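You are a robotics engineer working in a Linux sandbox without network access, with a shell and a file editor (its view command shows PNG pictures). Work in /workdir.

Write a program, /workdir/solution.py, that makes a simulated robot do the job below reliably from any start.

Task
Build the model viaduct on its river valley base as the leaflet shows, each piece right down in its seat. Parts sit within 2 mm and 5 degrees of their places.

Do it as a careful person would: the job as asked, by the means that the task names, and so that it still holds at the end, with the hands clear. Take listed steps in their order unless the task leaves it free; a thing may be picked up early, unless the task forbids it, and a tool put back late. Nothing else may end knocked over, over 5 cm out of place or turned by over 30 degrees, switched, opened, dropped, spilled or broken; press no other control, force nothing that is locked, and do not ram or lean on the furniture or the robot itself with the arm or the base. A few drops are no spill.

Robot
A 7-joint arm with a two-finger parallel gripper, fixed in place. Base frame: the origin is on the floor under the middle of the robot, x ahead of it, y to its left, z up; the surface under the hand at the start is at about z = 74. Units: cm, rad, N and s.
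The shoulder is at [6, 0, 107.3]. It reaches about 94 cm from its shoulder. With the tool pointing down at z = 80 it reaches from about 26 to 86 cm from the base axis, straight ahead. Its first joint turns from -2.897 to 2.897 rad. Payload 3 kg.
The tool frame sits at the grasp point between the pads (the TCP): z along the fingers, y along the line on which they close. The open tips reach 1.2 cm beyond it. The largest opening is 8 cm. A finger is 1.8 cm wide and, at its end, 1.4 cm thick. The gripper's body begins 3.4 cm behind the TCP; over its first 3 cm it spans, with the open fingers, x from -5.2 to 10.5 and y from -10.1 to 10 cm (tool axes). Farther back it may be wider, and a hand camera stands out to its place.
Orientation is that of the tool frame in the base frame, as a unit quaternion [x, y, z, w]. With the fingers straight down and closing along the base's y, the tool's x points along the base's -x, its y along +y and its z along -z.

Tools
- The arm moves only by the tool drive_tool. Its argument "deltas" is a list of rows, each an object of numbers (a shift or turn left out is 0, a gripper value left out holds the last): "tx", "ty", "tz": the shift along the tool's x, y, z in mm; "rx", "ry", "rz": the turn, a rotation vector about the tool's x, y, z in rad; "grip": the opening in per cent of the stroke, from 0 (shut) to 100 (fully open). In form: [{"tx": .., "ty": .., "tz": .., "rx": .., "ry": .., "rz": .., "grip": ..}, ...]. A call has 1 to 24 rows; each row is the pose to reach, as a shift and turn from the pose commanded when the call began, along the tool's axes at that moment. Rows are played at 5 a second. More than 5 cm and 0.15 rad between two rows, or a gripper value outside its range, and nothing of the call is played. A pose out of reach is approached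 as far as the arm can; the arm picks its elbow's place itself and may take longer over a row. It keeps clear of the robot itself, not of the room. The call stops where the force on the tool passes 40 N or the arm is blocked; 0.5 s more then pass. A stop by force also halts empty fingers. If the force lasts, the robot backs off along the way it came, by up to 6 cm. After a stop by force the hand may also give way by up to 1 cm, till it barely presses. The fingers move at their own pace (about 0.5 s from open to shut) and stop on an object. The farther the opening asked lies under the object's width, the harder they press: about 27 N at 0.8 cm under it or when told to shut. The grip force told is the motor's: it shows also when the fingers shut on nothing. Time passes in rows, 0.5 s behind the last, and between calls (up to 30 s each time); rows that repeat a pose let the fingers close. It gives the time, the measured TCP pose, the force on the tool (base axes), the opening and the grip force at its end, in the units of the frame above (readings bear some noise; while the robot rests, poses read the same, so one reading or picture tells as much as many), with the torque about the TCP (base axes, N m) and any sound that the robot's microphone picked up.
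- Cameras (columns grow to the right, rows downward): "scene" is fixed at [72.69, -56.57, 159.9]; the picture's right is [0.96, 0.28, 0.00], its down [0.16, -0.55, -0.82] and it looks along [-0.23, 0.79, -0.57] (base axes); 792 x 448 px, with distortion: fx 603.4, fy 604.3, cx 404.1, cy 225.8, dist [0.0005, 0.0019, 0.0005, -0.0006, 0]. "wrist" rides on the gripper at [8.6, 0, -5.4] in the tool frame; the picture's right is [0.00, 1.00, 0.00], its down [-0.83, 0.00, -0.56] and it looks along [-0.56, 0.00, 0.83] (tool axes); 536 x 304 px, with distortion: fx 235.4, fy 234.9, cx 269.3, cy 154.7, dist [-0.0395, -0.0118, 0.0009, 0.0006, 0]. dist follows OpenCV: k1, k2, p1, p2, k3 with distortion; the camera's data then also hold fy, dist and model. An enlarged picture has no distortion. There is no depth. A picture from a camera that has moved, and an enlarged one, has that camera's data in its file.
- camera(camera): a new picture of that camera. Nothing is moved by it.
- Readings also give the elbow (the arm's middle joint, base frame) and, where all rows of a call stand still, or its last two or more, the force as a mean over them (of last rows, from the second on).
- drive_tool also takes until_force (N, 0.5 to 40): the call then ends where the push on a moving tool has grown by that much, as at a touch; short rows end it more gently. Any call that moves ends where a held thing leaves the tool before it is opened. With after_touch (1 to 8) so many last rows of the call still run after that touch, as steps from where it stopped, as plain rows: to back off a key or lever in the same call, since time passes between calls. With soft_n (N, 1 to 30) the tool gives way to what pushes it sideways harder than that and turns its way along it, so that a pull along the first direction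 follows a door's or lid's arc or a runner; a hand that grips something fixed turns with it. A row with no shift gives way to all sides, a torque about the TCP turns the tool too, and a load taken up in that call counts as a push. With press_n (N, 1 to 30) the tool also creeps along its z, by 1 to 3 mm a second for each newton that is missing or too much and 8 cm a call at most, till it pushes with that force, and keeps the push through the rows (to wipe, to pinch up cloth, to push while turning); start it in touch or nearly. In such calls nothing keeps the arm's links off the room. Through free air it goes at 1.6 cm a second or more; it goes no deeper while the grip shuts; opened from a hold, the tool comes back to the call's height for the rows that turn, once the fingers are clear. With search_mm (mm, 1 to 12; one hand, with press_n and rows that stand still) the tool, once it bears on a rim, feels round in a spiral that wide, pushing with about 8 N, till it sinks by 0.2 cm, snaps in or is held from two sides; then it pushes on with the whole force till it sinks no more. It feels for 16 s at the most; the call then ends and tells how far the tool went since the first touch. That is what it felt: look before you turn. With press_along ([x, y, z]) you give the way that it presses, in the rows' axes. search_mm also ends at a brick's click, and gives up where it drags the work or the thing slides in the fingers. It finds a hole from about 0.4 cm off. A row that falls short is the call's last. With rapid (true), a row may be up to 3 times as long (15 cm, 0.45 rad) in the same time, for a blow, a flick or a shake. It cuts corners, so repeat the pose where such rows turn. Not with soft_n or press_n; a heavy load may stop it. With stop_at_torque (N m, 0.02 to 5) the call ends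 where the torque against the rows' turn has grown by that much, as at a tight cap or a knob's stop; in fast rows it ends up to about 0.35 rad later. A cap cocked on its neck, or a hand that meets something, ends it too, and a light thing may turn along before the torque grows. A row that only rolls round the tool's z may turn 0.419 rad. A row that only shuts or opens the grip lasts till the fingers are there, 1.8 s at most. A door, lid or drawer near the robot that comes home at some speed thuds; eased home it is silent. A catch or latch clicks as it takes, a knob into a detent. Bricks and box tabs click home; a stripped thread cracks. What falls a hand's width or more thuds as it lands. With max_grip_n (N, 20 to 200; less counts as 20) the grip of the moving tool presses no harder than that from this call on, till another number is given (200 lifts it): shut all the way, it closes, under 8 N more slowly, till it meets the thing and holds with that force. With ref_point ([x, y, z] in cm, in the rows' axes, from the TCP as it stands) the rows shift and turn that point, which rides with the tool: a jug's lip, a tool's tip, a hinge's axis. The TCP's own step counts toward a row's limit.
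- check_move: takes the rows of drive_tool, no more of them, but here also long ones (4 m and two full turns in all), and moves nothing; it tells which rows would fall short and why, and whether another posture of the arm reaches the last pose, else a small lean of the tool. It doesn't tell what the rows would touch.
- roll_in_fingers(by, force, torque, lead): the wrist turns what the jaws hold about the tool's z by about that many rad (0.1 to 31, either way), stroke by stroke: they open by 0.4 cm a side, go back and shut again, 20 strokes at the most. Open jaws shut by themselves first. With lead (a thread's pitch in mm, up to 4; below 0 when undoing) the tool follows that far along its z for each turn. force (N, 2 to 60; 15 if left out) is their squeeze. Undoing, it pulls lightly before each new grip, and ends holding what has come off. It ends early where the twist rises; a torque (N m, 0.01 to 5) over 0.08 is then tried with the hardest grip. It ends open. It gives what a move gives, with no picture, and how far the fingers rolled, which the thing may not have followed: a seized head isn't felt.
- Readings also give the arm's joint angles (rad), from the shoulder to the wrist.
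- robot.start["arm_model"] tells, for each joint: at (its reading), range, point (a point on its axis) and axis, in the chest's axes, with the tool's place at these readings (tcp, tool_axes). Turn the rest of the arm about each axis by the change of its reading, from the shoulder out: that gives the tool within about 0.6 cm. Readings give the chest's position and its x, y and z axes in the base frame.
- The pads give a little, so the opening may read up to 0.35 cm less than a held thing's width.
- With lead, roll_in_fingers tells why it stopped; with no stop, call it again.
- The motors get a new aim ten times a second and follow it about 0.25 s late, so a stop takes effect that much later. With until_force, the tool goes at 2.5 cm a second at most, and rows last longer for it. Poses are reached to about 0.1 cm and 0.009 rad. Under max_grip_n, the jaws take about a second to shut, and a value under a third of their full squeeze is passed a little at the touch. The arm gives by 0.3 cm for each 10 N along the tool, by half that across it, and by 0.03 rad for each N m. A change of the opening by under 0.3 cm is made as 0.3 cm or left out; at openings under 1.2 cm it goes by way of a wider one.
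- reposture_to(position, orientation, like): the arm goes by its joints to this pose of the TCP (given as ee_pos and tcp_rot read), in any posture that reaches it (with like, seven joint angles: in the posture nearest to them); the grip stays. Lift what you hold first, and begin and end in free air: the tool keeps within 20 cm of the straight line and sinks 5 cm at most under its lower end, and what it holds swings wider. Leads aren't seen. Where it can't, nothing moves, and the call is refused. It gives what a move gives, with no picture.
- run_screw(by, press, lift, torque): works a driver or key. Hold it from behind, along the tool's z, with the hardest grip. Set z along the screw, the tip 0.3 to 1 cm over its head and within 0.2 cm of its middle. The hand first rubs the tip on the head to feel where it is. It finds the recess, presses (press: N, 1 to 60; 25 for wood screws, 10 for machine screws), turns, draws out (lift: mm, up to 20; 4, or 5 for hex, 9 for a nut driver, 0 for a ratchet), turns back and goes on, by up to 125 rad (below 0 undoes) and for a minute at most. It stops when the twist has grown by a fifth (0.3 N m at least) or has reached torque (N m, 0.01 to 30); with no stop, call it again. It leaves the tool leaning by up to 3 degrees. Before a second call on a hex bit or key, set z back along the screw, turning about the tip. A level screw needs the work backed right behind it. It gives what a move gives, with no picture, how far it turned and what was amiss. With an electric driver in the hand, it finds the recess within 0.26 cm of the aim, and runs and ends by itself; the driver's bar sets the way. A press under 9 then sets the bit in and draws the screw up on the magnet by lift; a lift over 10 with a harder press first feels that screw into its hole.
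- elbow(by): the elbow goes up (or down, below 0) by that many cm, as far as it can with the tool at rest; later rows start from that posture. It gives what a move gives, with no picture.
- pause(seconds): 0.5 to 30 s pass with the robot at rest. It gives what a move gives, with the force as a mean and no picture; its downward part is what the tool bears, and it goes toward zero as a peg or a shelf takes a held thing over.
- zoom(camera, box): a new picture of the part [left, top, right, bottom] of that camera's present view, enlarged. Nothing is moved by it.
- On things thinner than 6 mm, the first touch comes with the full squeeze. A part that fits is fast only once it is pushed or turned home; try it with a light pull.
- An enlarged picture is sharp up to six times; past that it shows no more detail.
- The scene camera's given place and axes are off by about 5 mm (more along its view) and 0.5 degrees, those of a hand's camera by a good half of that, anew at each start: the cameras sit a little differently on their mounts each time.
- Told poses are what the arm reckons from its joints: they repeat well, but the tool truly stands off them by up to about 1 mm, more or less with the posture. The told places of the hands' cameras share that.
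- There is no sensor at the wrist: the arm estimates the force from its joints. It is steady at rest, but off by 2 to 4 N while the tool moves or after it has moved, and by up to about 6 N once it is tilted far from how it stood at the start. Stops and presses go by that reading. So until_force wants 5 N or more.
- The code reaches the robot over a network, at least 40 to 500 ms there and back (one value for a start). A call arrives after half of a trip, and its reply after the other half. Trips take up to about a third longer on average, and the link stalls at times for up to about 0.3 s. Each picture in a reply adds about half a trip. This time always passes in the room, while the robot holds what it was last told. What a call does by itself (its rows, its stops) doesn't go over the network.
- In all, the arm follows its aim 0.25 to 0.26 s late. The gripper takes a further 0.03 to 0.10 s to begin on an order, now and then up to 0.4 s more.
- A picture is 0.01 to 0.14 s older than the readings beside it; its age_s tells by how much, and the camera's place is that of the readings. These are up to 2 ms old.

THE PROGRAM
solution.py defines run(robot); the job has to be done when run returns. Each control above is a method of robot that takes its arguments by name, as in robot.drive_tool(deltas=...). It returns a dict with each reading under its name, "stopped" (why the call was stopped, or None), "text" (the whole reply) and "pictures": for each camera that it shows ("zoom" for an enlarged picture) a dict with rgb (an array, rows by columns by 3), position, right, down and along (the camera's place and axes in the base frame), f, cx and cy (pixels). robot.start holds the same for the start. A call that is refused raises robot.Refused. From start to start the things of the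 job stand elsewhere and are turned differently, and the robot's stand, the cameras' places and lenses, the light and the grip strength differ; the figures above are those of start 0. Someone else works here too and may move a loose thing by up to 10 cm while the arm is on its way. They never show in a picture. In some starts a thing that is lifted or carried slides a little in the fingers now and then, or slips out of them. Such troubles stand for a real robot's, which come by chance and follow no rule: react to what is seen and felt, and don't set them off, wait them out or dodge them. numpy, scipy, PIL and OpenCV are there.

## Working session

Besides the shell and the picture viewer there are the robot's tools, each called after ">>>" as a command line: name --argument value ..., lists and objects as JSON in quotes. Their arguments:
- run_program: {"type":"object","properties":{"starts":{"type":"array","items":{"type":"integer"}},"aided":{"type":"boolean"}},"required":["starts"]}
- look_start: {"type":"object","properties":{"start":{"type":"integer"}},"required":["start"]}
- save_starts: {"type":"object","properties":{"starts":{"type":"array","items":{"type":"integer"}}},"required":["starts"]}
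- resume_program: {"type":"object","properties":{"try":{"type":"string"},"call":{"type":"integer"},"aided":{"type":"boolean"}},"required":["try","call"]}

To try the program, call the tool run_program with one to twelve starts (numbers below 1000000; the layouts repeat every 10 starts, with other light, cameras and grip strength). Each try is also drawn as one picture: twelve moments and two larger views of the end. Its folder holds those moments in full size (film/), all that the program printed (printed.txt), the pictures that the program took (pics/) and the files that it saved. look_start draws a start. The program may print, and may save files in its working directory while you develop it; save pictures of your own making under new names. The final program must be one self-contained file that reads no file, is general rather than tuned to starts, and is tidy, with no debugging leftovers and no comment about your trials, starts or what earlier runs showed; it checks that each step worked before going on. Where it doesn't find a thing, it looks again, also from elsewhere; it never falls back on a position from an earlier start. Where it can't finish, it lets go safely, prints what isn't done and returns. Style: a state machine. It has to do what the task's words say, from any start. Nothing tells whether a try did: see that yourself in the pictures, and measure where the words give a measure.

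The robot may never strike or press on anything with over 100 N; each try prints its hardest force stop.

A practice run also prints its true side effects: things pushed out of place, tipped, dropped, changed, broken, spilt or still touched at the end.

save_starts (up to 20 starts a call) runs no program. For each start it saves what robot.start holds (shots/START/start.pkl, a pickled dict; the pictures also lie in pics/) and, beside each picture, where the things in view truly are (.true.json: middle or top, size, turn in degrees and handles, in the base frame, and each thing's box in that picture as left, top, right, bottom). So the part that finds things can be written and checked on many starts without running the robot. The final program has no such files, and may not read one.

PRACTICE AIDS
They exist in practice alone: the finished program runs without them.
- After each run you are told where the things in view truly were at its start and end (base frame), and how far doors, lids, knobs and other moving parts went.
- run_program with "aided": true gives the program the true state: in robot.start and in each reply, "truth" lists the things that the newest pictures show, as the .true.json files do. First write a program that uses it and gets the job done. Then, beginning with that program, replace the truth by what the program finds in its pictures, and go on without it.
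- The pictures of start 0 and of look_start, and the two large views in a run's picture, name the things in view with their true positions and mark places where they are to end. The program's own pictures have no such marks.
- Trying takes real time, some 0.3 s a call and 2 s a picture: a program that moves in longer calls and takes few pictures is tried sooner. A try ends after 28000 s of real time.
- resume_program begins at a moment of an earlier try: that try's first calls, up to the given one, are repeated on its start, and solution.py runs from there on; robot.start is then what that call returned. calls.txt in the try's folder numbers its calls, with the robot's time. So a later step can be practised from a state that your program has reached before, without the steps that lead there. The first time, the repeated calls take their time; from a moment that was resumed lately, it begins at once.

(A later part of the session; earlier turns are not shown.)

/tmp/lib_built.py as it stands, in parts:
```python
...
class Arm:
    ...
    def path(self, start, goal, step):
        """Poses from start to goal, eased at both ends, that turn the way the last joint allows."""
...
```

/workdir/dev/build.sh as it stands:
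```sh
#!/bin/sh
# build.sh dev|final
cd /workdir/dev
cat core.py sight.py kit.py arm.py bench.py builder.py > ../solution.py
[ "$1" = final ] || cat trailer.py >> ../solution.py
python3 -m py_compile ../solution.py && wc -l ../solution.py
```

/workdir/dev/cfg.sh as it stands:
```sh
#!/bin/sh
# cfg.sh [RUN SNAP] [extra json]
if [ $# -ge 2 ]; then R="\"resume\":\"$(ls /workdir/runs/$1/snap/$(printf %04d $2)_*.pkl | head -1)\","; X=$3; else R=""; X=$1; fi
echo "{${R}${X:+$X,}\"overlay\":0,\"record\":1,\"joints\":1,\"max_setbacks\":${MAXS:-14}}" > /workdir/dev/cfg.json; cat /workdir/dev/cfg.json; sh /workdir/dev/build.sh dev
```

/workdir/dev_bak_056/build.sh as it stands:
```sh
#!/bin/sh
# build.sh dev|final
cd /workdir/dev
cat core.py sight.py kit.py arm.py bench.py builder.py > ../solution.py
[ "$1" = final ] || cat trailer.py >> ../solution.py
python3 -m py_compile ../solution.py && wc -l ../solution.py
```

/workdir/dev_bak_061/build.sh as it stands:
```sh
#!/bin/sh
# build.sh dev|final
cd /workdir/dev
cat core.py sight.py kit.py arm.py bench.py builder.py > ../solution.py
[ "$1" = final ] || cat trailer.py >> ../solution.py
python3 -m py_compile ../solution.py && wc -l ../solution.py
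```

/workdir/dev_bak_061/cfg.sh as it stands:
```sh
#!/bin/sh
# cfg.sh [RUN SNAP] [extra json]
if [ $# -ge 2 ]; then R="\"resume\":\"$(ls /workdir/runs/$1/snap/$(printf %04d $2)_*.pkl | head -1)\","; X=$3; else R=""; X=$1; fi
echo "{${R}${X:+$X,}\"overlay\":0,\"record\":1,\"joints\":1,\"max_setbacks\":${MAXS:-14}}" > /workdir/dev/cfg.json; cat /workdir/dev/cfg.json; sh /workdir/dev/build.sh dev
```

```bash
cd /workdir && cat dev/bench.py
```

```text
# ---------------------------------------------------------------- the bench, and planning

COMPASS = np.arange(12) * np.pi / 6


def cheapest_first(rated):
    return sorted((entry for entry in rated if entry[0] < np.inf), key=lambda entry: entry[0])


class Transfer:
    """One piece's way to its seat (`step` is its place in the leaflet) or to a stopover on a tray.

    `gripped` is the part's pose in the tool's frame since it last moved in the fingers, `held` the latest measure.
    `tow` is a tray and its load, if they are to be pulled aside before the part is lifted."""

    def __init__(self, part, grip, openings, goal, step=None):
        self.part, self.grip, self.goal, self.step = part, grip, goal, step
        self.taking, self.leaving = openings
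        self.origin, self.tow = part.pose, []
        self.gripped = self.held = inverse(grip.tool)


class Bench:
    """What is known of the things on the table, and how the hand can get at them.

    `no_room` holds stand-ins for places where a part met something as it was set down."""

    def __init__(self, arm):
        self.arm = arm
        self.base, self.trays, self.loose, self.built = None, [], [], {}
        self.no_room, self.pulled = [], False

    @property
    def model(self):
        return [self.base, *self.built.values()] if self.base else []

    @property
    def things(self):
        return self.model + self.trays + self.loose

    @property
    def next_step(self):
        return min(set(range(len(LEAFLET))) - set(self.built), default=None)

    def others(self, part):
        return [thing for thing in self.things if thing is not part]

    def seat(self, step):
        return self.base.pose @ LEAFLET[step][1]

    def lay_flat(self, base_pose):
        """Puts the base, with all that is built on it, level on the table."""
        self.base.pose = flat_pose(*base_pose[:2, 3], TABLE, yaw_of(base_pose))
        for step, part in self.built.items():
            part.pose = self.seat(step)

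    def enter(self, part, step):
        self.loose.remove(part)
        self.built[step] = part
        self.lay_flat(self.base.pose)

    def bed(self, part):
        """Lays a part that is nearly level, and nearly on the ground, exactly so."""
        level = part.turned(turn_onto(part.up, UP))
        level = raised(level, -self.room(apply(level, part.kind.skin), self.model + self.trays))
        if offset(level, part.pose, part.shape.hull) < 0.27:
            part.pose = level

    def missing(self, kind):
        wanted = sum(piece is kind and step not in self.built for step, (piece, _) in enumerate(LEAFLET))
        return wanted - sum(part.kind is kind for part in self.loose)

    def from_the_top(self, bodies, middle, cells, pitch):
        """Square maps, indexed by x and y, of the uppermost points round a middle and of their materials."""
        size = 2 * cells + 1
        camera = pose((*middle[:2], TABLE + 2000), tool_axes(np.pi / 2))
        view = View(np.zeros((size, size, 3)), 2000 / pitch, (cells, cells), camera)
        rendering = Rendering(view, bodies + [Body(TOP, pose(UP * TABLE))])
        rays = view.rays(np.indices((size, size))[::-1].transpose(1, 2, 0))
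        points = apply(camera, rays / (rays * rendering.planes[rendering.labels]).sum(axis=2, keepdims=True))
        return points, rendering.materials[rendering.labels]

    def places_to_fall(self, kind, middle, radius):
        """Yields the places, as `fallen_at` does, at which a thing could have come to rest round a point."""
        near, far = int(kind.shape.radius / kind.grain) + 2, int(radius / kind.grain)
        spots, materials = self.from_the_top(self.model + self.trays, middle, far, kind.grain)
        heights = self.from_the_top(self.things, middle, far + near, kind.grain)[0][..., 2].astype(np.float32)
        around = sliding_window_view(heights, (2 * near + 1, 2 * near + 1))
        inside = np.linalg.norm(np.indices(materials.shape) - far, axis=0) <= far
        for material in np.unique(materials[inside]):
            cells = np.argwhere(inside & (materials == material))
            for x, y in (some.T for some in np.array_split(cells, len(cells) // 4000 + 1)):
                relief, level = around[x, y].transpose(1, 2, 0).copy(), spots[x, y, 2].astype(np.float32)
                # What towers over a spot is taken to stand beside the thing, or to span it.
                relief = np.where(relief < level + 4.5, relief, level)
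                yield from fallen_at(kind, MATERIALS[material], spots[x, y], relief)

    def room(self, points, scene):
        return min([points[:, 2].min() - TABLE] + [body.distance(points, 1.5).min() for body in scene])

    def headroom(self, points, scene, margin):
        """How far points have to rise to be over everything that stands near or under them."""
        rise = TABLE + margin - points[:, 2].min()
        for body in scene:
            corners = body.corners
            sides = ConvexHull(corners[:, :2]).equations
            over = (points[:, :2] @ sides[:, :2].T + sides[:, 2]).max(axis=1) < margin
            if over.any():
                rise = max(rise, corners[:, 2].max() + margin - points[over, 2].min())
        return rise

    def fits(self, tool, gap, part, scene):
        """Whether the arm and the hand have room at a tool pose, with only the fingers near a part."""
        palm = apply(tool, PALM_SKIN)
        return (self.room(palm, scene) > 0.6 and part.distance(palm).min() > 0.25
                and self.arm.forearm_room(tool, np.vstack([body.corners for body in scene])) > 1.0
                and self.room(apply(tool, finger_skin(gap)), scene) > 0.05)

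    def opening(self, part, grip, scene):
        """How wide the fingers can open round a part where it is; None if the hand or arm has no room there."""
        tool = part.in_jaws(grip) @ grip.tool
        if not self.fits(tool, grip.width, part, scene):
            return None
        for play in (1.8, 1.2, 0.7, 3.2):
            gap = min(grip.width + play, STROKE)
            fingers = apply(tool, finger_skin(gap))
            way_in = np.vstack([fingers + UP * height for height in (0, 1.5, 3)])
            if self.room(way_in, scene) > 0.12 and part.distance(way_in, 0.5).min() > 0.12:
                return gap
        return None

    def effort(self, part, grip):
        return grip.cost + 2 * part.failed_grips[grip] + self.arm.strain(part.in_jaws(grip) @ grip.tool)

    def ways_to_take(self, part, grips, scene):
        """Yields (cost, grip, opening), the easiest first."""
        for cost, grip in cheapest_first((self.effort(part, grip), grip) for grip in grips):
            opening = self.opening(part, grip, scene)
            if opening:
                yield cost, grip, opening

    def neighbours(self, step):
        """The sides, along the viaduct, at which a seat is hemmed in, and how high over it."""
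        kind, seat = LEAFLET[step][0], self.seat(step)
        skin = apply(raised(seat, kind.entry + 0.3), kind.skin)
        found = {side: part.corners[:, 2].max() - seat[2, 3] for side, part in product(SIDES, self.built.values())
                 if part.distance(skin + self.base.pose[:3, 0] * side * 0.3, 0.1).min() < 0}
        return list(found), max(found.values(), default=0.0)

    def to_seat(self, parts, step, grips=None):
        """The easiest way to carry one of some parts straight to a seat."""
        kind, rated = LEAFLET[step][0], []
        in_the_way = {part for part in self.loose if part.overlaps([Part(kind, self.seat(step))], depth=0)}
        parts = [part for part in parts if part.kind is kind and part.lie == 0 and in_the_way <= {part}]
        for part, end, grip in product(parts, kind.ends, grips or kind.grips):
            cost = self.effort(part, grip) + self.arm.strain(self.seat(step) @ end @ grip.tool)
            rated.append((cost, part, end, grip))
        for _, part, end, grip in cheapest_first(rated):
            scene = self.others(part)
            taking = self.opening(part, grip, scene)
            leaving = taking and self.opening(Part(kind, self.seat(step) @ end), grip, scene)
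            if leaving:
                return Transfer(part, grip, (taking, leaving), LEAFLET[step][1] @ end, step)
        return None

    def free_places(self, part, lie, reserved):
        """Poses on the trays into which a part could be lowered clear of everything else and of reserved room.

        A part that has fallen over may also be turned on the river."""
        kind, grounds = part.kind, [(tray, *tray.shape.high[:2] * 2, TRAY) for tray in self.trays]
        for tray, length, width, level in grounds + [(self.base, *RIVER_SIZE, RIVER)] * (part.lie != 0):
            scene = [body for body in self.others(part) + self.no_room if body is not tray]
            scene = [body for body in scene if body.kind is BASE or tray.distance(body.corners).min() < 4] + [*reserved]
            for yaw in COMPASS:
                lying = flat_pose(0, 0, level, yaw) @ kind.lies[lie]
                span = np.abs(apply(lying, kind.shape.hull)[:, :2]).max(axis=0) * 2 + 1
                if span[0] > length or span[1] > width:
                    continue
                for spot in spots_in(np.eye(4), length - span[0], width - span[1], 2.5):
                    place = tray.pose @ pose(spot) @ lying
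                    skin = apply(place, kind.skin) + UP * 0.3
                    if tray.distance(skin).min() > 0.15 and self.headroom(skin, scene, 1.3) < 1.3:
                        yield place

    def placing(self, part, ways, lie, onward, reserved=()):
        """The easiest of some ways to lay a part on a tray such that one of the onward grips can take it there."""
        scene, rated = self.others(part), []
        opening = lru_cache(maxsize=None)(lambda stand_in, grip: self.opening(stand_in, grip, scene))
        for place in self.free_places(part, lie, reserved) if ways and onward else ():
            later, then = min(((self.arm.strain(place @ grip.tool) + grip.cost, grip) for grip in onward),
                              key=lambda entry: entry[0])
            later, stand_in = later + 0.02 * offset(place, part.pose), Part(part.kind, place)
            rated += [(later + cost + self.arm.strain(place @ grip.tool), stand_in, grip, taking, then)
                      for cost, grip, taking in ways if later < np.inf]
        for _, stand_in, grip, taking, then in cheapest_first(rated):
            if opening(stand_in, then) and opening(stand_in, grip):
                return Transfer(part, grip, (taking, opening(stand_in, grip)), stand_in.pose)
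        return None

    def to_stopover(self, parts, reserved=()):
        """A way to move the first movable of some parts to where, and how, it is better to take."""
        for part in parts:
            for grips, lie, onward in stopover_plans(part.kind, part.lie) if part.stopovers < 6 else ():
                ways = self.ways_to_take(part, grips, self.others(part))
                for count in (6, 30):
                    transfer = self.placing(part, list(islice(ways, count)), lie, onward, reserved)
                    if transfer:
                        return transfer
        return None

    def shut_in(self, step):
        """The loose parts that can be taken now, but no longer once a step is done."""
        piece = Part(LEAFLET[step][0], self.seat(step))
        return [part for part in self.loose if part.kind not in (piece.kind, PARAPET) and part.lie == 0
                and not any(self.ways_to_take(part, part.kind.grips, self.others(part) + [piece]))
                and any(self.ways_to_take(part, part.kind.grips, self.others(part)))]

    def tray_of(self, kind):
        return next((tray for tray in self.trays if kind in TRAYS[tray.kind]), None)

    def towing(self, step):
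        """If the viaduct leaves the hand no room at some holder: a transfer that first pulls their tray back."""
        tray = self.tray_of(PARAPET)
        if self.pulled or not tray:
            return None
        load = [part for part in self.loose if tray.distance(part.corners, 0.3).min() < 0.3]
        standing = [part for part in load if part.kind is PARAPET and part.lie == 0]
        if all(any(self.ways_to_take(part, PARAPET.grips, self.model)) for part in standing):
            return None
        transfer = self.to_seat([part for part in standing if np.linalg.norm(part.middle - tray.middle) < 7], step)
        if transfer:
            transfer.tow = [tray] + load
        return transfer

    def strays(self):
        """The loose parts that have fallen over or lie on the model, the uppermost first."""
        into_base = inverse(self.base.pose)
        return [part for part in sorted(self.loose, key=lambda part: -part.middle[2]) if part.lie or
                (np.abs(apply(into_base @ part.pose, part.kind.skin)) < self.base.shape.high + 0.5)[:, :2].all(1).any()]

    def way_to_move(self, part, scene):
        """The first grip that has room to move a part on, or None."""
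        ways = (self.ways_to_take(part, grips, scene) for grips, _, _ in stopover_plans(part.kind, part.lie))
        return next((grip for _, grip, _ in chain.from_iterable(ways)), None)

    def clearing(self, parts):
        """A way to move some loose part out of the room that the hand needs to take one of some parts."""
        for count, part in product((1, 2, 3), parts):
            near = [other for other in self.loose if other is not part and other.kind not in (TRACK, PARAPET)]
            near = sorted(near, key=lambda other: np.linalg.norm(other.middle - part.middle))[:count]
            grip = self.way_to_move(part, [thing for thing in self.others(part) if thing not in near])
            if grip:
                blocking = [other for other in near if not self.opening(part, grip, [other])]
                transfer = self.to_stopover(blocking, [Body(PALM, part.pose @ grip.tool)])
                if transfer:
                    return transfer
        return None

    def plan(self, step):
        """The next transfer towards a step. Strays, and parts that the step would shut in, come first."""
        strays = self.strays()
        parts = [part for part in self.loose if part.kind is LEAFLET[step][0]]
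        return (self.to_seat(strays, step) or self.to_stopover(strays + self.shut_in(step)) or self.towing(step)
                or self.to_seat(parts, step) or self.to_stopover(parts) or self.clearing(parts))

    def behind(self, part, shift, scene):
        """The easiest tool pose from which the shut jaws can push a part along, or None."""
        centre = apply(part.pose, part.shape.centroid)
        centre[2] = min(centre[2], part.corners[:, 2].min() + 2.5) + 0.9
        tools = [pose(centre, tool_axes(yaw, lean)) for yaw, lean in product(COMPASS, (0, 0.35, -0.35))]
        for _, tool in cheapest_first((self.arm.strain(tool) + 20 * (1 + tool[2, 2]), tool) for tool in tools):
            while min(part.distance(apply(tool, finger_skin(0)) + UP * rise).min() for rise in (0, 3, 6)) < 0.4:
                tool = pose(-0.2 * unit(shift)) @ tool
            moves = [pose(shift * share) for share in (0, 0.35, 0.7, 1)]
            if all(self.arm.strain(move @ tool) < np.inf
                   and self.fits(move @ tool, 0.3, Part(part.kind, move @ part.pose), scene) for move in moves):
                return tool
        return None

    def into_the_open(self, step):
        """A push that brings a hemmed-in part to where it can be taken, as (part, tool pose, shift), or None.

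        It never leads outwards from the base and the trays, where the table may end."""
        rim = ConvexHull(np.vstack([body.corners[:, :2] for body in [self.base] + self.trays])).equations
        parts = [part for part in self.loose if part.kind is LEAFLET[step][0]] + self.strays()
        for length, part, yaw in product((4, 2.5, 7), parts, COMPASS):
            shift, scene = turn(UP * yaw)[:, 0] * length, self.others(part)
            moved = Part(part.kind, pose(0.75 * shift) @ part.pose)
            before, after = ((rim @ np.r_[point[:2], 1]).max() for point in (part.middle, part.middle + shift))
            swept = np.vstack([apply(part.pose, part.kind.skin) + shift * share for share in (0.3, 0.6, 1)])
            if after < max(before, -3.0) and self.room(swept + UP * 0.35, scene) > 0.05:
                tool = self.behind(part, shift, scene)
                if tool is not None and self.way_to_move(moved, scene):
                    return part, tool, shift
        return None
```

```bash
cd /workdir && sh dev/cfg.sh && sh dev/build.sh final && cp solution.py old/final_062.py && grep -n -i -E "open\(|import |pickle|json|debug|TODO|start [0-9]|trial|run [0-9]" solution.py; python3 -m pyflakes solution.py 2>/dev/null; head -40 solution.py
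```

```text
{"overlay":0,"record":1,"joints":1,"max_setbacks":14}
2177 ../solution.py
2170 ../solution.py
1:from collections import Counter, namedtuple
2:from functools import lru_cache
3:from itertools import chain, islice, product
5:import numpy as np
6:import cv2
7:from numpy.lib.stride_tricks import sliding_window_view
8:from numpy.linalg import inv as inverse
9:from scipy.linalg import eigh
10:from scipy.ndimage import gaussian_filter1d, grey_dilation
11:from scipy.spatial import ConvexHull
12:from scipy.spatial.transform import Rotation
1480:    def into_the_open(self, step):
1821:        push = self.bench.into_the_open(step)
from collections import Counter, namedtuple
from functools import lru_cache
from itertools import chain, islice, product

import numpy as np
import cv2
from numpy.lib.stride_tricks import sliding_window_view
from numpy.linalg import inv as inverse
from scipy.linalg import eigh
from scipy.ndimage import gaussian_filter1d, grey_dilation
from scipy.spatial import ConvexHull
from scipy.spatial.transform import Rotation

# ---------------------------------------------------------------- rigid motions

UP = np.array([0.0, 0.0, 1.0])


def pose(position=(0, 0, 0), rotation=None):
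    matrix = np.eye(4)
    matrix[:3, 3] = position
    if rotation is not None:
        matrix[:3, :3] = rotation
    return matrix


def turn(vector):
    return Rotation.from_rotvec(vector).as_matrix()


def turn_vector(rotation):
    return Rotation.from_matrix(rotation).as_rotvec()


def turn_onto(source, target):
    return Rotation.align_vectors([target], [source])[0].as_matrix()


def flat_pose(x, y, z, yaw=0.0):
    return pose((x, y, z), turn(UP * yaw))
```

>>> run_program --starts '[160,161,162,163,164,165,166,167,168,169]'

```text
start 160: the program ran to its end; ended at 553 s after 369 calls; force stops 0; side effects: none; picture: runs/062_start160/film.png
truly, at the start (base frame, cm): river valley base middle [45.3, 58.7, 76.2], turned -52.0 degrees; pier footing middle [53.0, 22.7, 76.1], turned -39.0 degrees; viaduct pier middle [61.0, 29.5, 77.6], turned -39.0 degrees; viaduct abutment middle [66.6, 37.8, 81.9], turned -39.0 degrees; pier footing middle [57.8, 18.8, 76.1], turned -39.0 degrees; viaduct pier middle [67.2, 24.5, 77.6], turned -39.0 degrees; viaduct abutment middle [73.8, 32.0, 81.9], turned -39.0 degrees; viaduct arch middle [4.5, 73.5, 77.9], turned -59.0 degrees; viaduct arch middle [13.5, 78.8, 77.9], turned -59.0 degrees; viaduct arch middle [22.4, 84.1, 77.9], turned -59.0 degrees; ballasted track middle [29.0, 43.1, 75.2], turned -45.0 degrees; brick parapet middle [22.8, 56.7, 76.0], turned -45.0 degrees; brick parapet middle [32.7, 46.8, 76.0], turned -45.0 degrees; brick parapet middle [42.6, 36.9, 76.0], turned -45.0 degrees; brick parapet middle [25.3, 59.3, 76.0], turned -45.0 degrees; brick parapet middle [35.2, 49.4, 76.0], turned -45.0 degrees
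truly, at the end (base frame, cm): river valley base middle [45.3, 58.7, 76.2], turned -52.0 degrees; pier footing middle [43.5, 64.2, 76.9], turned -52.0 degrees; viaduct pier middle [43.5, 64.2, 80.6], turned -52.0 degrees; viaduct abutment middle [36.1, 73.5, 84.9], turned 128.0 degrees; pier footing middle [50.2, 55.7, 76.9], turned -52.0 degrees; viaduct pier middle [50.2, 55.7, 80.6], turned -52.0 degrees; viaduct abutment middle [57.6, 46.4, 84.9], turned -52.0 degrees; viaduct arch middle [40.1, 68.4, 86.4], turned -52.0 degrees; viaduct arch middle [53.6, 51.5, 86.4], turned -51.0 degrees; viaduct arch middle [46.8, 59.9, 86.4], turned -52.0 degrees; ballasted track middle [46.9, 59.9, 90.3], turned -52.0 degrees; brick parapet middle [42.0, 69.8, 90.5], turned -52.0 degrees; brick parapet middle [48.6, 61.3, 90.5], turned -52.0 degrees; brick parapet middle [45.0, 58.5, 90.5], turned -52.0 degrees; brick parapet middle [55.4, 52.9, 90.5], turned -51.0 degrees; brick parapet middle [38.3, 67.0, 90.5], turned -52.0 degrees
The viaduct is built.

start 161: the program ran to its end; ended at 609 s after 371 calls; force stops 0; side effects: none; picture: runs/062_start161/film.png
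truly, at the start (base frame, cm): river valley base middle [44.2, 58.6, 76.2], turned -50.0 degrees; pier footing middle [51.0, 24.0, 76.1], turned -44.0 degrees; viaduct pier middle [59.6, 30.0, 77.6], turned -44.0 degrees; viaduct abutment middle [66.0, 37.8, 81.9], turned -44.0 degrees; pier footing middle [55.5, 19.7, 76.1], turned -44.0 degrees; viaduct pier middle [65.4, 24.5, 77.6], turned -44.0 degrees; viaduct abutment middle [72.6, 31.4, 81.9], turned -44.0 degrees; viaduct arch middle [5.2, 72.2, 77.9], turned -54.0 degrees; viaduct arch middle [13.6, 78.4, 77.9], turned -54.0 degrees; viaduct arch middle [22.0, 84.6, 77.9], turned -54.0 degrees; ballasted track middle [29.5, 41.9, 75.2], turned -45.0 degrees; brick parapet middle [23.2, 55.5, 76.0], turned -45.0 degrees; brick parapet middle [33.1, 45.6, 76.0], turned -45.0 degrees; brick parapet middle [43.0, 35.7, 76.0], turned -45.0 degrees; brick parapet middle [25.8, 58.0, 76.0], turned -45.0 degrees; brick parapet middle [35.7, 48.1, 76.0], turned -45.0 degrees
truly, at the end (base frame, cm): river valley base middle [44.2, 58.6, 76.2], turned -50.0 degrees; pier footing middle [42.3, 64.0, 76.9], turned -50.0 degrees; viaduct pier middle [42.3, 64.0, 80.6], turned -50.0 degrees; viaduct abutment middle [34.7, 73.1, 84.9], turned 130.0 degrees; pier footing middle [49.2, 55.7, 76.9], turned -50.0 degrees; viaduct pier middle [49.2, 55.7, 80.6], turned -50.0 degrees; viaduct abutment middle [56.8, 46.6, 84.9], turned -50.0 degrees; viaduct arch middle [38.8, 68.1, 86.4], turned -50.0 degrees; viaduct arch middle [52.7, 51.6, 86.4], turned -50.0 degrees; viaduct arch middle [45.8, 59.9, 86.4], turned -50.0 degrees; ballasted track middle [45.8, 59.8, 90.3], turned -50.0 degrees; brick parapet middle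 [40.6, 69.6, 90.5], turned -50.0 degrees; brick parapet middle [47.6, 61.3, 90.5], turned -50.0 degrees; brick parapet middle [51.0, 50.1, 90.5], turned 130.0 degrees; brick parapet middle [54.5, 53.0, 90.5], turned -50.0 degrees; brick parapet middle [37.1, 66.6, 90.5], turned -50.0 degrees
The viaduct is built.

start 162: the program ran to its end; ended at 683 s after 402 calls; force stops 0; side effects: none; picture: runs/062_start162/film.png
truly, at the start (base frame, cm): river valley base middle [44.6, 60.1, 76.2], turned -41.0 degrees; pier footing middle [50.1, 22.7, 76.1], turned -42.0 degrees; viaduct pier middle [58.5, 28.9, 77.6], turned -42.0 degrees; viaduct abutment middle [64.6, 36.9, 81.9], turned -42.0 degrees; pier footing middle [54.7, 18.5, 76.1], turned -42.0 degrees; viaduct pier middle [64.4, 23.5, 77.6], turned -42.0 degrees; viaduct abutment middle [71.4, 30.7, 81.9], turned -42.0 degrees; viaduct arch middle [6.4, 68.5, 77.9], turned -40.0 degrees; viaduct arch middle [13.1, 76.4, 77.9], turned -40.0 degrees; viaduct arch middle [19.9, 84.4, 77.9], turned -40.0 degrees; ballasted track middle [29.4, 42.0, 75.2], turned -39.0 degrees; brick parapet middle [21.7, 54.9, 76.0], turned -39.0 degrees; brick parapet middle [32.6, 46.1, 76.0], turned -39.0 degrees; brick parapet middle [43.5, 37.3, 76.0], turned -39.0 degrees; brick parapet middle [24.0, 57.7, 76.0], turned -39.0 degrees; brick parapet middle [34.9, 48.9, 76.0], turned -39.0 degrees
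truly, at the end (base frame, cm): river valley base middle [44.6, 60.1, 76.2], turned -41.0 degrees; pier footing middle [41.8, 65.1, 76.9], turned -41.0 degrees; viaduct pier middle [41.9, 65.2, 80.6], turned -41.0 degrees; viaduct abutment middle [32.8, 73.0, 84.9], turned 139.0 degrees; pier footing middle [50.0, 58.1, 76.9], turned -41.0 degrees; viaduct pier middle [50.0, 58.1, 80.6], turned -41.0 degrees; viaduct abutment middle [59.0, 50.2, 84.9], turned -41.0 degrees; viaduct arch middle [37.8, 68.7, 86.4], turned -41.0 degrees; viaduct arch middle [54.1, 54.5, 86.4], turned 139.0 degrees; viaduct arch middle [46.0, 61.6, 86.4], turned -41.0 degrees; ballasted track middle [45.9, 61.6, 90.3], turned -41.0 degrees; brick parapet middle [39.3, 70.5, 90.5], turned -41.0 degrees; brick parapet middle [47.5, 63.3, 90.5], turned -41.0 degrees; brick parapet middle [52.6, 52.7, 90.5], turned -41.0 degrees; brick parapet middle [55.6, 56.2, 90.5], turned 139.0 degrees; brick parapet middle [36.3, 67.0, 90.5], turned -41.0 degrees
After 9 pieces: the track does not go down into its seat.
The viaduct is built.

start 163: the program ran to its end; ended at 580 s after 377 calls; force stops 0; side effects: none; picture: runs/062_start163/film.png
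truly, at the start (base frame, cm): river valley base middle [44.4, 58.6, 76.2], turned -47.0 degrees; pier footing middle [52.0, 26.1, 76.1], turned -48.0 degrees; viaduct pier middle [61.0, 31.5, 77.6], turned -48.0 degrees; viaduct abutment middle [67.9, 38.7, 81.9], turned -48.0 degrees; pier footing middle [56.1, 21.5, 76.1], turned -48.0 degrees; viaduct pier middle [66.3, 25.5, 77.6], turned -48.0 degrees; viaduct abutment middle [74.1, 31.9, 81.9], turned -48.0 degrees; viaduct arch middle [4.7, 70.9, 77.9], turned -48.0 degrees; viaduct arch middle [12.4, 77.9, 77.9], turned -48.0 degrees; viaduct arch middle [20.1, 84.9, 77.9], turned -48.0 degrees; ballasted track middle [29.3, 43.7, 75.2], turned -46.0 degrees; brick parapet middle [23.4, 57.5, 76.0], turned -46.0 degrees; brick parapet middle [33.1, 47.3, 76.0], turned -46.0 degrees; brick parapet middle [42.8, 37.2, 76.0], turned -46.0 degrees; brick parapet middle [26.1, 59.9, 76.0], turned -46.0 degrees; brick parapet middle [35.7, 49.8, 76.0], turned -46.0 degrees
truly, at the end (base frame, cm): river valley base middle [44.4, 58.6, 76.2], turned -47.0 degrees; pier footing middle [42.2, 63.9, 76.9], turned -47.0 degrees; viaduct pier middle [42.3, 63.9, 80.6], turned -47.0 degrees; viaduct abutment middle [34.2, 72.7, 84.9], turned 133.0 degrees; pier footing middle [49.6, 56.0, 76.9], turned -47.0 degrees; viaduct pier middle [49.6, 55.9, 80.6], turned -47.0 degrees; viaduct abutment middle [57.6, 47.2, 84.9], turned -47.0 degrees; viaduct arch middle [38.6, 67.9, 86.4], turned -48.0 degrees; viaduct arch middle [53.2, 52.0, 86.4], turned -47.0 degrees; viaduct arch middle [45.9, 59.9, 86.4], turned -47.0 degrees; ballasted track middle [46.0, 59.9, 90.3], turned -47.0 degrees; brick parapet middle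 [40.3, 69.4, 90.5], turned -47.0 degrees; brick parapet middle [47.7, 61.4, 90.5], turned -47.0 degrees; brick parapet middle [51.6, 50.4, 90.5], turned -47.0 degrees; brick parapet middle [55.0, 53.5, 90.5], turned -47.0 degrees; brick parapet middle [36.9, 66.3, 90.5], turned -48.0 degrees
The viaduct is built.

start 164: the program ran to its end; ended at 1133 s after 511 calls; force stops 0; side effects: none; picture: runs/062_start164/film.png
truly, at the start (base frame, cm): river valley base middle [45.0, 59.3, 76.2], turned -50.0 degrees; pier footing middle [52.2, 21.7, 76.1], turned -36.0 degrees; viaduct pier middle [59.9, 28.9, 77.6], turned -36.0 degrees; viaduct abutment middle [65.2, 37.4, 81.9], turned -36.0 degrees; pier footing middle [57.3, 18.1, 76.1], turned -36.0 degrees; viaduct pier middle [66.4, 24.2, 77.6], turned -36.0 degrees; viaduct abutment middle [72.6, 32.0, 81.9], turned -36.0 degrees; viaduct arch middle [0.8, 75.9, 77.9], turned -63.0 degrees; viaduct arch middle [10.1, 80.6, 77.9], turned -63.0 degrees; viaduct arch middle [19.3, 85.4, 77.9], turned -63.0 degrees; ballasted track middle [28.1, 43.9, 75.2], turned -49.0 degrees; brick parapet middle [22.8, 57.8, 76.0], turned -49.0 degrees; brick parapet middle [32.0, 47.3, 76.0], turned -49.0 degrees; brick parapet middle [41.2, 36.7, 76.0], turned -49.0 degrees; brick parapet middle [25.5, 60.2, 76.0], turned -49.0 degrees; brick parapet middle [34.7, 49.6, 76.0], turned -49.0 degrees
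truly, at the end (base frame, cm): river valley base middle [45.1, 59.4, 76.2], turned -50.0 degrees; pier footing middle [43.1, 64.8, 76.9], turned -50.0 degrees; viaduct pier middle [43.1, 64.8, 80.6], turned -50.0 degrees; viaduct abutment middle [35.5, 73.9, 84.9], turned 130.0 degrees; pier footing middle [50.0, 56.5, 76.9], turned -50.0 degrees; viaduct pier middle [50.1, 56.5, 80.6], turned -50.0 degrees; viaduct abutment middle [57.7, 47.4, 84.9], turned -50.0 degrees; viaduct arch middle [39.7, 68.9, 86.4], turned -50.0 degrees; viaduct arch middle [53.6, 52.3, 86.4], turned -50.0 degrees; viaduct arch middle [46.6, 60.6, 86.4], turned -50.0 degrees; ballasted track middle [46.6, 60.7, 90.3], turned -50.0 degrees; brick parapet middle [41.4, 70.4, 90.5], turned -50.0 degrees; brick parapet middle [48.3, 62.1, 90.5], turned -50.0 degrees; brick parapet middle [51.8, 50.8, 90.5], turned -50.0 degrees; brick parapet middle [55.3, 53.8, 90.5], turned -50.0 degrees; brick parapet middle [37.9, 67.4, 90.5], turned -50.0 degrees
After 5 pieces: the abutment slipped out.
After 5 pieces: the abutment could not be gripped.
After 5 pieces: the abutment could not be gripped.
After 5 pieces: the abutment could not be gripped.
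After 5 pieces: the abutment could not be gripped.
After 5 pieces: the abutment could not be gripped.
After 9 pieces: the track does not go down into its seat.
The viaduct is built.

start 165: the program ran to its end; ended at 612 s after 382 calls; force stops 0; side effects: none; picture: runs/062_start165/film.png
truly, at the start (base frame, cm): river valley base middle [45.1, 57.9, 76.2], turned -40.0 degrees; pier footing middle [51.9, 25.2, 76.1], turned -46.0 degrees; viaduct pier middle [60.7, 31.0, 77.6], turned -46.0 degrees; viaduct abutment middle [67.3, 38.5, 81.9], turned -46.0 degrees; pier footing middle [56.2, 20.8, 76.1], turned -46.0 degrees; viaduct pier middle [66.2, 25.3, 77.6], turned -46.0 degrees; viaduct abutment middle [73.7, 32.0, 81.9], turned -46.0 degrees; viaduct arch middle [7.0, 73.6, 77.9], turned -54.0 degrees; viaduct arch middle [15.3, 79.7, 77.9], turned -54.0 degrees; viaduct arch middle [23.7, 85.9, 77.9], turned -54.0 degrees; ballasted track middle [28.0, 43.3, 75.2], turned -46.0 degrees; brick parapet middle [21.9, 57.0, 76.0], turned -46.0 degrees; brick parapet middle [31.7, 47.0, 76.0], turned -46.0 degrees; brick parapet middle [41.5, 37.0, 76.0], turned -46.0 degrees; brick parapet middle [24.5, 59.5, 76.0], turned -46.0 degrees; brick parapet middle [34.3, 49.5, 76.0], turned -46.0 degrees
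truly, at the end (base frame, cm): river valley base middle [45.1, 57.9, 76.2], turned -40.0 degrees; pier footing middle [42.2, 63.0, 76.9], turned -40.0 degrees; viaduct pier middle [42.2, 62.9, 80.6], turned -40.0 degrees; viaduct abutment middle [33.0, 70.5, 84.9], turned 140.0 degrees; pier footing middle [50.5, 56.1, 76.9], turned -40.0 degrees; viaduct pier middle [50.5, 56.0, 80.6], turned -40.0 degrees; viaduct abutment middle [59.7, 48.4, 84.9], turned -40.0 degrees; viaduct arch middle [38.0, 66.4, 86.4], turned -40.0 degrees; viaduct arch middle [46.3, 59.5, 86.4], turned -40.0 degrees; viaduct arch middle [54.7, 52.5, 86.4], turned 140.0 degrees; ballasted track middle [46.3, 59.4, 90.3], turned -40.0 degrees; brick parapet middle [39.5, 68.1, 90.5], turned -40.0 degrees; brick parapet middle [47.8, 61.2, 90.5], turned -40.0 degrees; brick parapet middle [44.9, 57.7, 90.5], turned -40.0 degrees; brick parapet middle [56.2, 54.3, 90.5], turned 140.0 degrees; brick parapet middle [36.6, 64.6, 90.5], turned -40.0 degrees
The viaduct is built.

start 166: the program ran to its end; ended at 680 s after 397 calls; force stops 0; side effects: none; picture: runs/062_start166/film.png
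truly, at the start (base frame, cm): river valley base middle [44.6, 59.4, 76.2], turned -41.0 degrees; pier footing middle [49.9, 24.9, 76.1], turned -47.0 degrees; viaduct pier middle [58.8, 30.4, 77.6], turned -47.0 degrees; viaduct abutment middle [65.6, 37.8, 81.9], turned -47.0 degrees; pier footing middle [54.1, 20.3, 76.1], turned -47.0 degrees; viaduct pier middle [64.3, 24.5, 77.6], turned -47.0 degrees; viaduct abutment middle [71.9, 31.1, 81.9], turned -47.0 degrees; viaduct arch middle [6.7, 72.3, 77.9], turned -50.0 degrees; viaduct arch middle [14.6, 79.0, 77.9], turned -50.0 degrees; viaduct arch middle [22.6, 85.8, 77.9], turned -50.0 degrees; ballasted track middle [29.0, 43.1, 75.2], turned -45.0 degrees; brick parapet middle [22.8, 56.7, 76.0], turned -45.0 degrees; brick parapet middle [32.7, 46.8, 76.0], turned -45.0 degrees; brick parapet middle [42.6, 36.9, 76.0], turned -45.0 degrees; brick parapet middle [25.3, 59.3, 76.0], turned -45.0 degrees; brick parapet middle [35.2, 49.4, 76.0], turned -45.0 degrees
truly, at the end (base frame, cm): river valley base middle [44.6, 59.5, 76.2], turned -41.0 degrees; pier footing middle [41.9, 64.5, 76.9], turned -41.0 degrees; viaduct pier middle [41.9, 64.6, 80.6], turned -41.0 degrees; viaduct abutment middle [33.0, 72.4, 84.9], turned 139.0 degrees; pier footing middle [50.0, 57.4, 76.9], turned -41.0 degrees; viaduct pier middle [50.0, 57.4, 80.6], turned -41.0 degrees; viaduct abutment middle [58.9, 49.5, 84.9], turned -41.0 degrees; viaduct arch middle [37.9, 68.1, 86.4], turned -41.0 degrees; viaduct arch middle [45.9, 61.0, 86.4], turned -41.0 degrees; viaduct arch middle [54.1, 53.8, 86.4], turned 139.0 degrees; ballasted track middle [46.0, 60.9, 90.3], turned -41.0 degrees; brick parapet middle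 [39.4, 69.8, 90.5], turned -41.0 degrees; brick parapet middle [47.4, 62.7, 90.5], turned -41.0 degrees; brick parapet middle [44.4, 59.3, 90.5], turned -41.0 degrees; brick parapet middle [55.6, 55.5, 90.5], turned 139.0 degrees; brick parapet middle [36.4, 66.4, 90.5], turned -41.0 degrees
After 1 pieces: the pier footing is not where it was.
The viaduct is built.

start 167: the program ran to its end; ended at 657 s after 409 calls; force stops 0; side effects: none; picture: runs/062_start167/film.png
truly, at the start (base frame, cm): river valley base middle [45.9, 58.3, 76.2], turned -40.0 degrees; pier footing middle [52.1, 25.2, 76.1], turned -45.0 degrees; viaduct pier middle [60.8, 31.1, 77.6], turned -45.0 degrees; viaduct abutment middle [67.3, 38.7, 81.9], turned -45.0 degrees; pier footing middle [56.5, 20.9, 76.1], turned -45.0 degrees; viaduct pier middle [66.5, 25.5, 77.6], turned -45.0 degrees; viaduct abutment middle [73.8, 32.2, 81.9], turned -45.0 degrees; viaduct arch middle [7.5, 69.0, 77.9], turned -47.0 degrees; viaduct arch middle [15.1, 76.1, 77.9], turned -47.0 degrees; viaduct arch middle [22.7, 83.2, 77.9], turned -47.0 degrees; ballasted track middle [29.9, 41.8, 75.2], turned -44.0 degrees; brick parapet middle [23.4, 55.2, 76.0], turned -44.0 degrees; brick parapet middle [33.5, 45.5, 76.0], turned -44.0 degrees; brick parapet middle [43.6, 35.8, 76.0], turned -44.0 degrees; brick parapet middle [25.9, 57.8, 76.0], turned -44.0 degrees; brick parapet middle [36.0, 48.1, 76.0], turned -44.0 degrees
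truly, at the end (base frame, cm): river valley base middle [45.9, 58.3, 76.2], turned -40.0 degrees; pier footing middle [43.0, 63.3, 76.9], turned -40.0 degrees; viaduct pier middle [43.1, 63.3, 80.6], turned -40.0 degrees; viaduct abutment middle [33.9, 70.9, 84.9], turned 141.0 degrees; pier footing middle [51.3, 56.4, 76.9], turned -40.0 degrees; viaduct pier middle [51.4, 56.4, 80.6], turned -40.0 degrees; viaduct abutment middle [60.5, 48.8, 84.9], turned -40.0 degrees; viaduct arch middle [38.9, 66.8, 86.4], turned -40.0 degrees; viaduct arch middle [55.5, 52.9, 86.4], turned 140.0 degrees; viaduct arch middle [47.2, 59.9, 86.4], turned -40.0 degrees; ballasted track middle [47.2, 59.8, 90.3], turned -40.0 degrees; brick parapet middle [40.4, 68.6, 90.5], turned -40.0 degrees; brick parapet middle [48.7, 61.6, 90.5], turned -40.0 degrees; brick parapet middle [54.1, 51.2, 90.5], turned -40.0 degrees; brick parapet middle [57.0, 54.7, 90.5], turned 140.0 degrees; brick parapet middle [37.4, 65.0, 90.5], turned -40.0 degrees
After 10 pieces: the parapet is not to be seen over its seat.
After 12 pieces: the parapet is not to be seen over its seat.
After 14 pieces: the parapet is not to be seen over its seat.
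After 14 pieces: the parapet is not to be seen over its seat.
The viaduct is built.

start 168: the program ran to its end; ended at 673 s after 378 calls; force stops 0; side effects: none; picture: runs/062_start168/film.png
truly, at the start (base frame, cm): river valley base middle [44.8, 58.1, 76.2], turned -43.0 degrees; pier footing middle [51.8, 24.3, 76.1], turned -44.0 degrees; viaduct pier middle [60.3, 30.4, 77.6], turned -44.0 degrees; viaduct abutment middle [66.7, 38.1, 81.9], turned -44.0 degrees; pier footing middle [56.3, 20.0, 76.1], turned -44.0 degrees; viaduct pier middle [66.1, 24.8, 77.6], turned -44.0 degrees; viaduct abutment middle [73.3, 31.8, 81.9], turned -44.0 degrees; viaduct arch middle [4.8, 70.7, 77.9], turned -50.0 degrees; viaduct arch middle [12.8, 77.4, 77.9], turned -50.0 degrees; viaduct arch middle [20.8, 84.1, 77.9], turned -50.0 degrees; ballasted track middle [28.9, 44.8, 75.2], turned -45.0 degrees; brick parapet middle [22.6, 58.3, 76.0], turned -45.0 degrees; brick parapet middle [32.6, 48.5, 76.0], turned -45.0 degrees; brick parapet middle [42.6, 38.6, 76.0], turned -45.0 degrees; brick parapet middle [25.1, 60.8, 76.0], turned -45.0 degrees; brick parapet middle [35.1, 51.0, 76.0], turned -45.0 degrees
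truly, at the end (base frame, cm): river valley base middle [44.8, 58.1, 76.2], turned -43.0 degrees; pier footing middle [42.2, 63.3, 76.9], turned -43.0 degrees; viaduct pier middle [42.2, 63.3, 80.6], turned -43.0 degrees; viaduct abutment middle [33.5, 71.3, 84.9], turned 137.0 degrees; pier footing middle [50.1, 55.9, 76.9], turned -43.0 degrees; viaduct pier middle [50.1, 55.9, 80.6], turned -43.0 degrees; viaduct abutment middle [58.9, 47.8, 84.9], turned -43.0 degrees; viaduct arch middle [38.3, 66.9, 86.4], turned -43.0 degrees; viaduct arch middle [54.1, 52.2, 86.4], turned -43.0 degrees; viaduct arch middle [46.2, 59.6, 86.4], turned -43.0 degrees; ballasted track middle [46.2, 59.5, 90.3], turned -43.0 degrees; brick parapet middle [55.7, 53.9, 90.5], turned -43.0 degrees; brick parapet middle [39.9, 68.6, 90.5], turned -43.0 degrees; brick parapet middle [52.6, 50.5, 90.5], turned -43.0 degrees; brick parapet middle [47.8, 61.2, 90.5], turned -43.0 degrees; brick parapet middle [36.7, 65.2, 90.5], turned -43.0 degrees
The viaduct is built.

start 169: the program ran to its end; ended at 797 s after 457 calls; force stops 0; side effects: none; picture: runs/062_start169/film.png
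truly, at the start (base frame, cm): river valley base middle [42.9, 57.8, 76.2], turned -44.0 degrees; pier footing middle [52.4, 25.2, 76.1], turned -43.0 degrees; viaduct pier middle [60.8, 31.4, 77.6], turned -43.0 degrees; viaduct abutment middle [67.0, 39.3, 81.9], turned -43.0 degrees; pier footing middle [56.9, 21.0, 76.1], turned -43.0 degrees; viaduct pier middle [66.7, 26.0, 77.6], turned -43.0 degrees; viaduct abutment middle [73.8, 33.1, 81.9], turned -43.0 degrees; viaduct arch middle [6.6, 71.8, 77.9], turned -53.0 degrees; viaduct arch middle [14.9, 78.1, 77.9], turned -53.0 degrees; viaduct arch middle [23.1, 84.4, 77.9], turned -53.0 degrees; ballasted track middle [29.0, 43.1, 75.2], turned -45.0 degrees; brick parapet middle [22.8, 56.7, 76.0], turned -45.0 degrees; brick parapet middle [32.7, 46.8, 76.0], turned -45.0 degrees; brick parapet middle [42.6, 36.9, 76.0], turned -45.0 degrees; brick parapet middle [25.3, 59.3, 76.0], turned -45.0 degrees; brick parapet middle [35.2, 49.4, 76.0], turned -45.0 degrees
truly, at the end (base frame, cm): river valley base middle [42.9, 57.8, 76.2], turned -44.0 degrees; pier footing middle [40.4, 63.0, 76.9], turned -44.0 degrees; viaduct pier middle [40.4, 63.0, 80.6], turned -44.0 degrees; viaduct abutment middle [31.8, 71.3, 84.9], turned 136.0 degrees; pier footing middle [48.2, 55.5, 76.9], turned -44.0 degrees; viaduct pier middle [48.2, 55.5, 80.6], turned -44.0 degrees; viaduct abutment middle [56.8, 47.3, 84.9], turned -44.0 degrees; viaduct arch middle [36.6, 66.8, 86.4], turned -44.0 degrees; viaduct arch middle [44.4, 59.3, 86.4], turned -44.0 degrees; viaduct arch middle [52.1, 51.8, 86.4], turned -44.0 degrees; ballasted track middle [44.3, 59.2, 90.3], turned -44.0 degrees; brick parapet middle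 [53.7, 53.4, 90.5], turned -44.0 degrees; brick parapet middle [38.2, 68.5, 90.5], turned -44.0 degrees; brick parapet middle [42.8, 57.6, 90.5], turned -44.0 degrees; brick parapet middle [46.0, 61.0, 90.5], turned -44.0 degrees; brick parapet middle [34.9, 65.1, 90.5], turned -44.0 degrees
After 10 pieces: the parapet has left its seat.
The viaduct is built.
```

```bash
cd /workdir && cat dev/huts.py && python3 dev/huts.py 062 && ls runs/062_start164 runs/062_start164/film; cat runs/062_start164/printed.txt
```

```text
# huts.py RUN : for each start, a wrist picture that shows the hut's seat, taken after the hut was released
import sys,glob,re,cv2,numpy as np,os
ims=[]
for d in sorted(glob.glob('/workdir/runs/%s_start*'%sys.argv[1])):
    fs=sorted(glob.glob(d+'/pics/*_zoom.png'),key=lambda f:int(os.path.basename(f).split('_')[0]))
    im=cv2.resize(cv2.imread(fs[-int(sys.argv[2]) if len(sys.argv)>2 else -7]),(428,243))
    cv2.putText(im,d.split('start')[1],(4,16),cv2.FONT_HERSHEY_SIMPLEX,.6,(0,255,255),2); ims.append(im)
while len(ims)%3: ims.append(ims[0]*0)
cv2.imwrite('/tmp/w.png',np.vstack([np.hstack(ims[i:i+3]) for i in range(0,len(ims),3)]))
runs/062_start164:
calls.txt
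film
film.png
pics
printed.txt
solution.py

runs/062_start164/film:
00_0s.png
01_71s.png
02_95s.png
03_144s.png
04_182s.png
05_256s.png
06_343s.png
07_472s.png
08_616s.png
09_854s.png
10_1000s.png
11_1133s.png
After 5 pieces: the abutment slipped out.
After 5 pieces: the abutment could not be gripped.
After 5 pieces: the abutment could not be gripped.
After 5 pieces: the abutment could not be gripped.
After 5 pieces: the abutment could not be gripped.
After 5 pieces: the abutment could not be gripped.
After 9 pieces: the track does not go down into its seat.
The viaduct is built.
```

View /tmp/w.png

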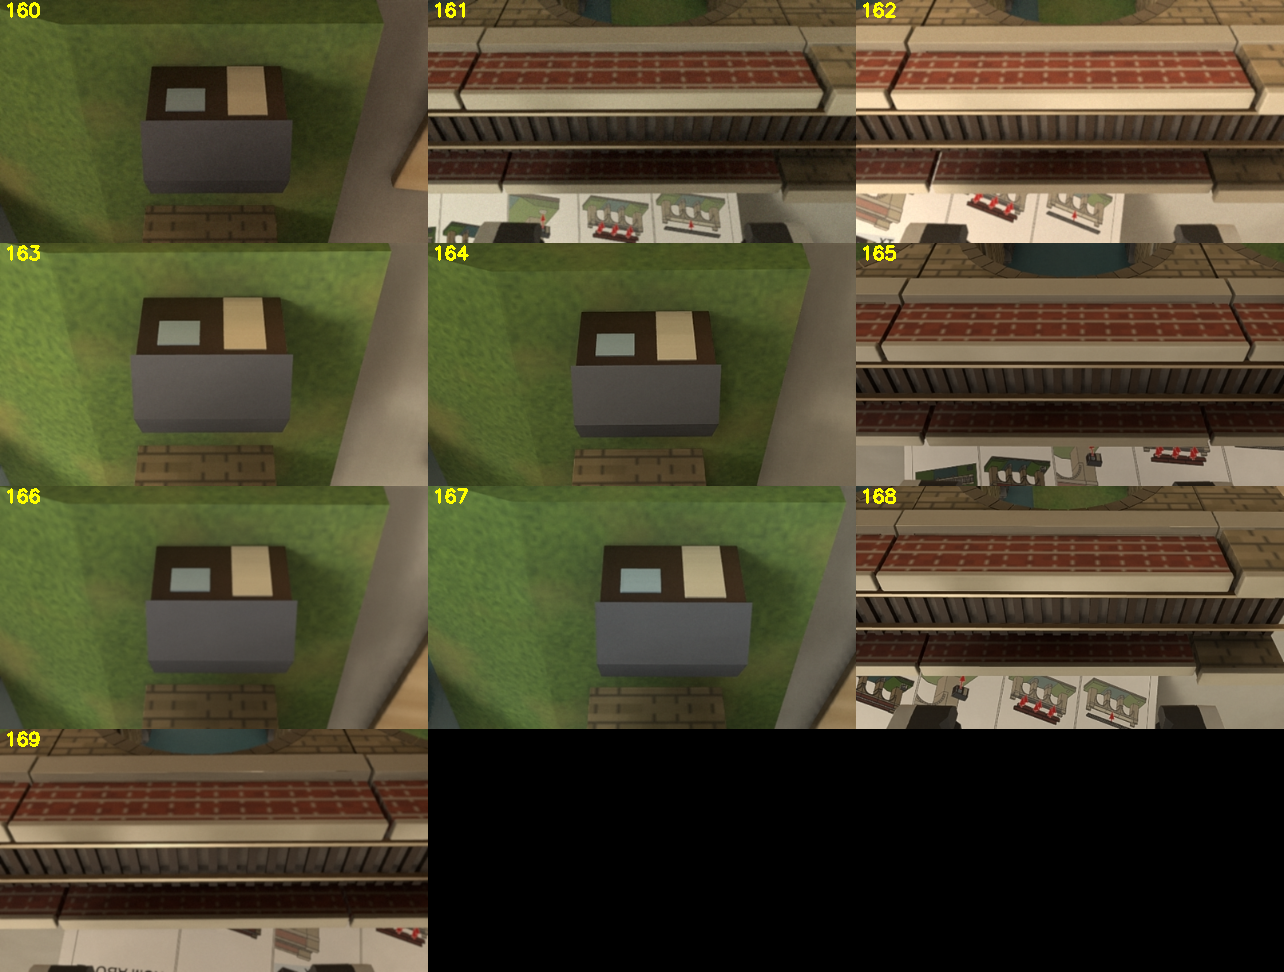

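```bash
cd /workdir && cat > dev/huts.py <<'E'
# huts.py RUN : for each start, the last enlarged picture that is mostly grass (the hut's seat after release)
import sys,glob,re,cv2,numpy as np,os
ims=[]
for d in sorted(glob.glob('/workdir/runs/%s_start*'%sys.argv[1])):
    fs=sorted(glob.glob(d+'/pics/*_zoom.png'),key=lambda f:int(os.path.basename(f).split('_')[0]))
    for f in fs[::-1]:
        im=cv2.imread(f); a=im.astype(float)
        if ((a[...,1]>a[...,2]*0.98)&(a[...,1]>a[...,0]*1.5)).mean()>0.35: break
    im=cv2.resize(im,(321,182))
    cv2.putText(im,d.split('start')[1]+' '+str(len(fs)-fs.index(f)),(4,16),cv2.FONT_HERSHEY_SIMPLEX,.6,(0,255,255),2); ims.append(im)
while len(ims)%4: ims.append(ims[0]*0)
cv2.imwrite('/tmp/w.png',np.vstack([np.hstack(ims[i:i+4]) for i in range(0,len(ims),4)]))
E
python3 dev/huts.py 062
python3 - <<'E'
import cv2,glob,numpy as np
ims=[]
for d in sorted(glob.glob('/workdir/runs/062_start*')):
    fs=sorted(glob.glob(d+'/film/*.png'))
    im=cv2.imread(fs[-1]); print(im.shape)
    ims.append(im)
cv2.imwrite('/tmp/last.png',ims[0])
E
```

```text
(400, 640, 3)
(400, 640, 3)
(400, 640, 3)
(400, 640, 3)
(400, 640, 3)
(400, 640, 3)
(400, 640, 3)
(400, 640, 3)
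(400, 640, 3)
(400, 640, 3)
```

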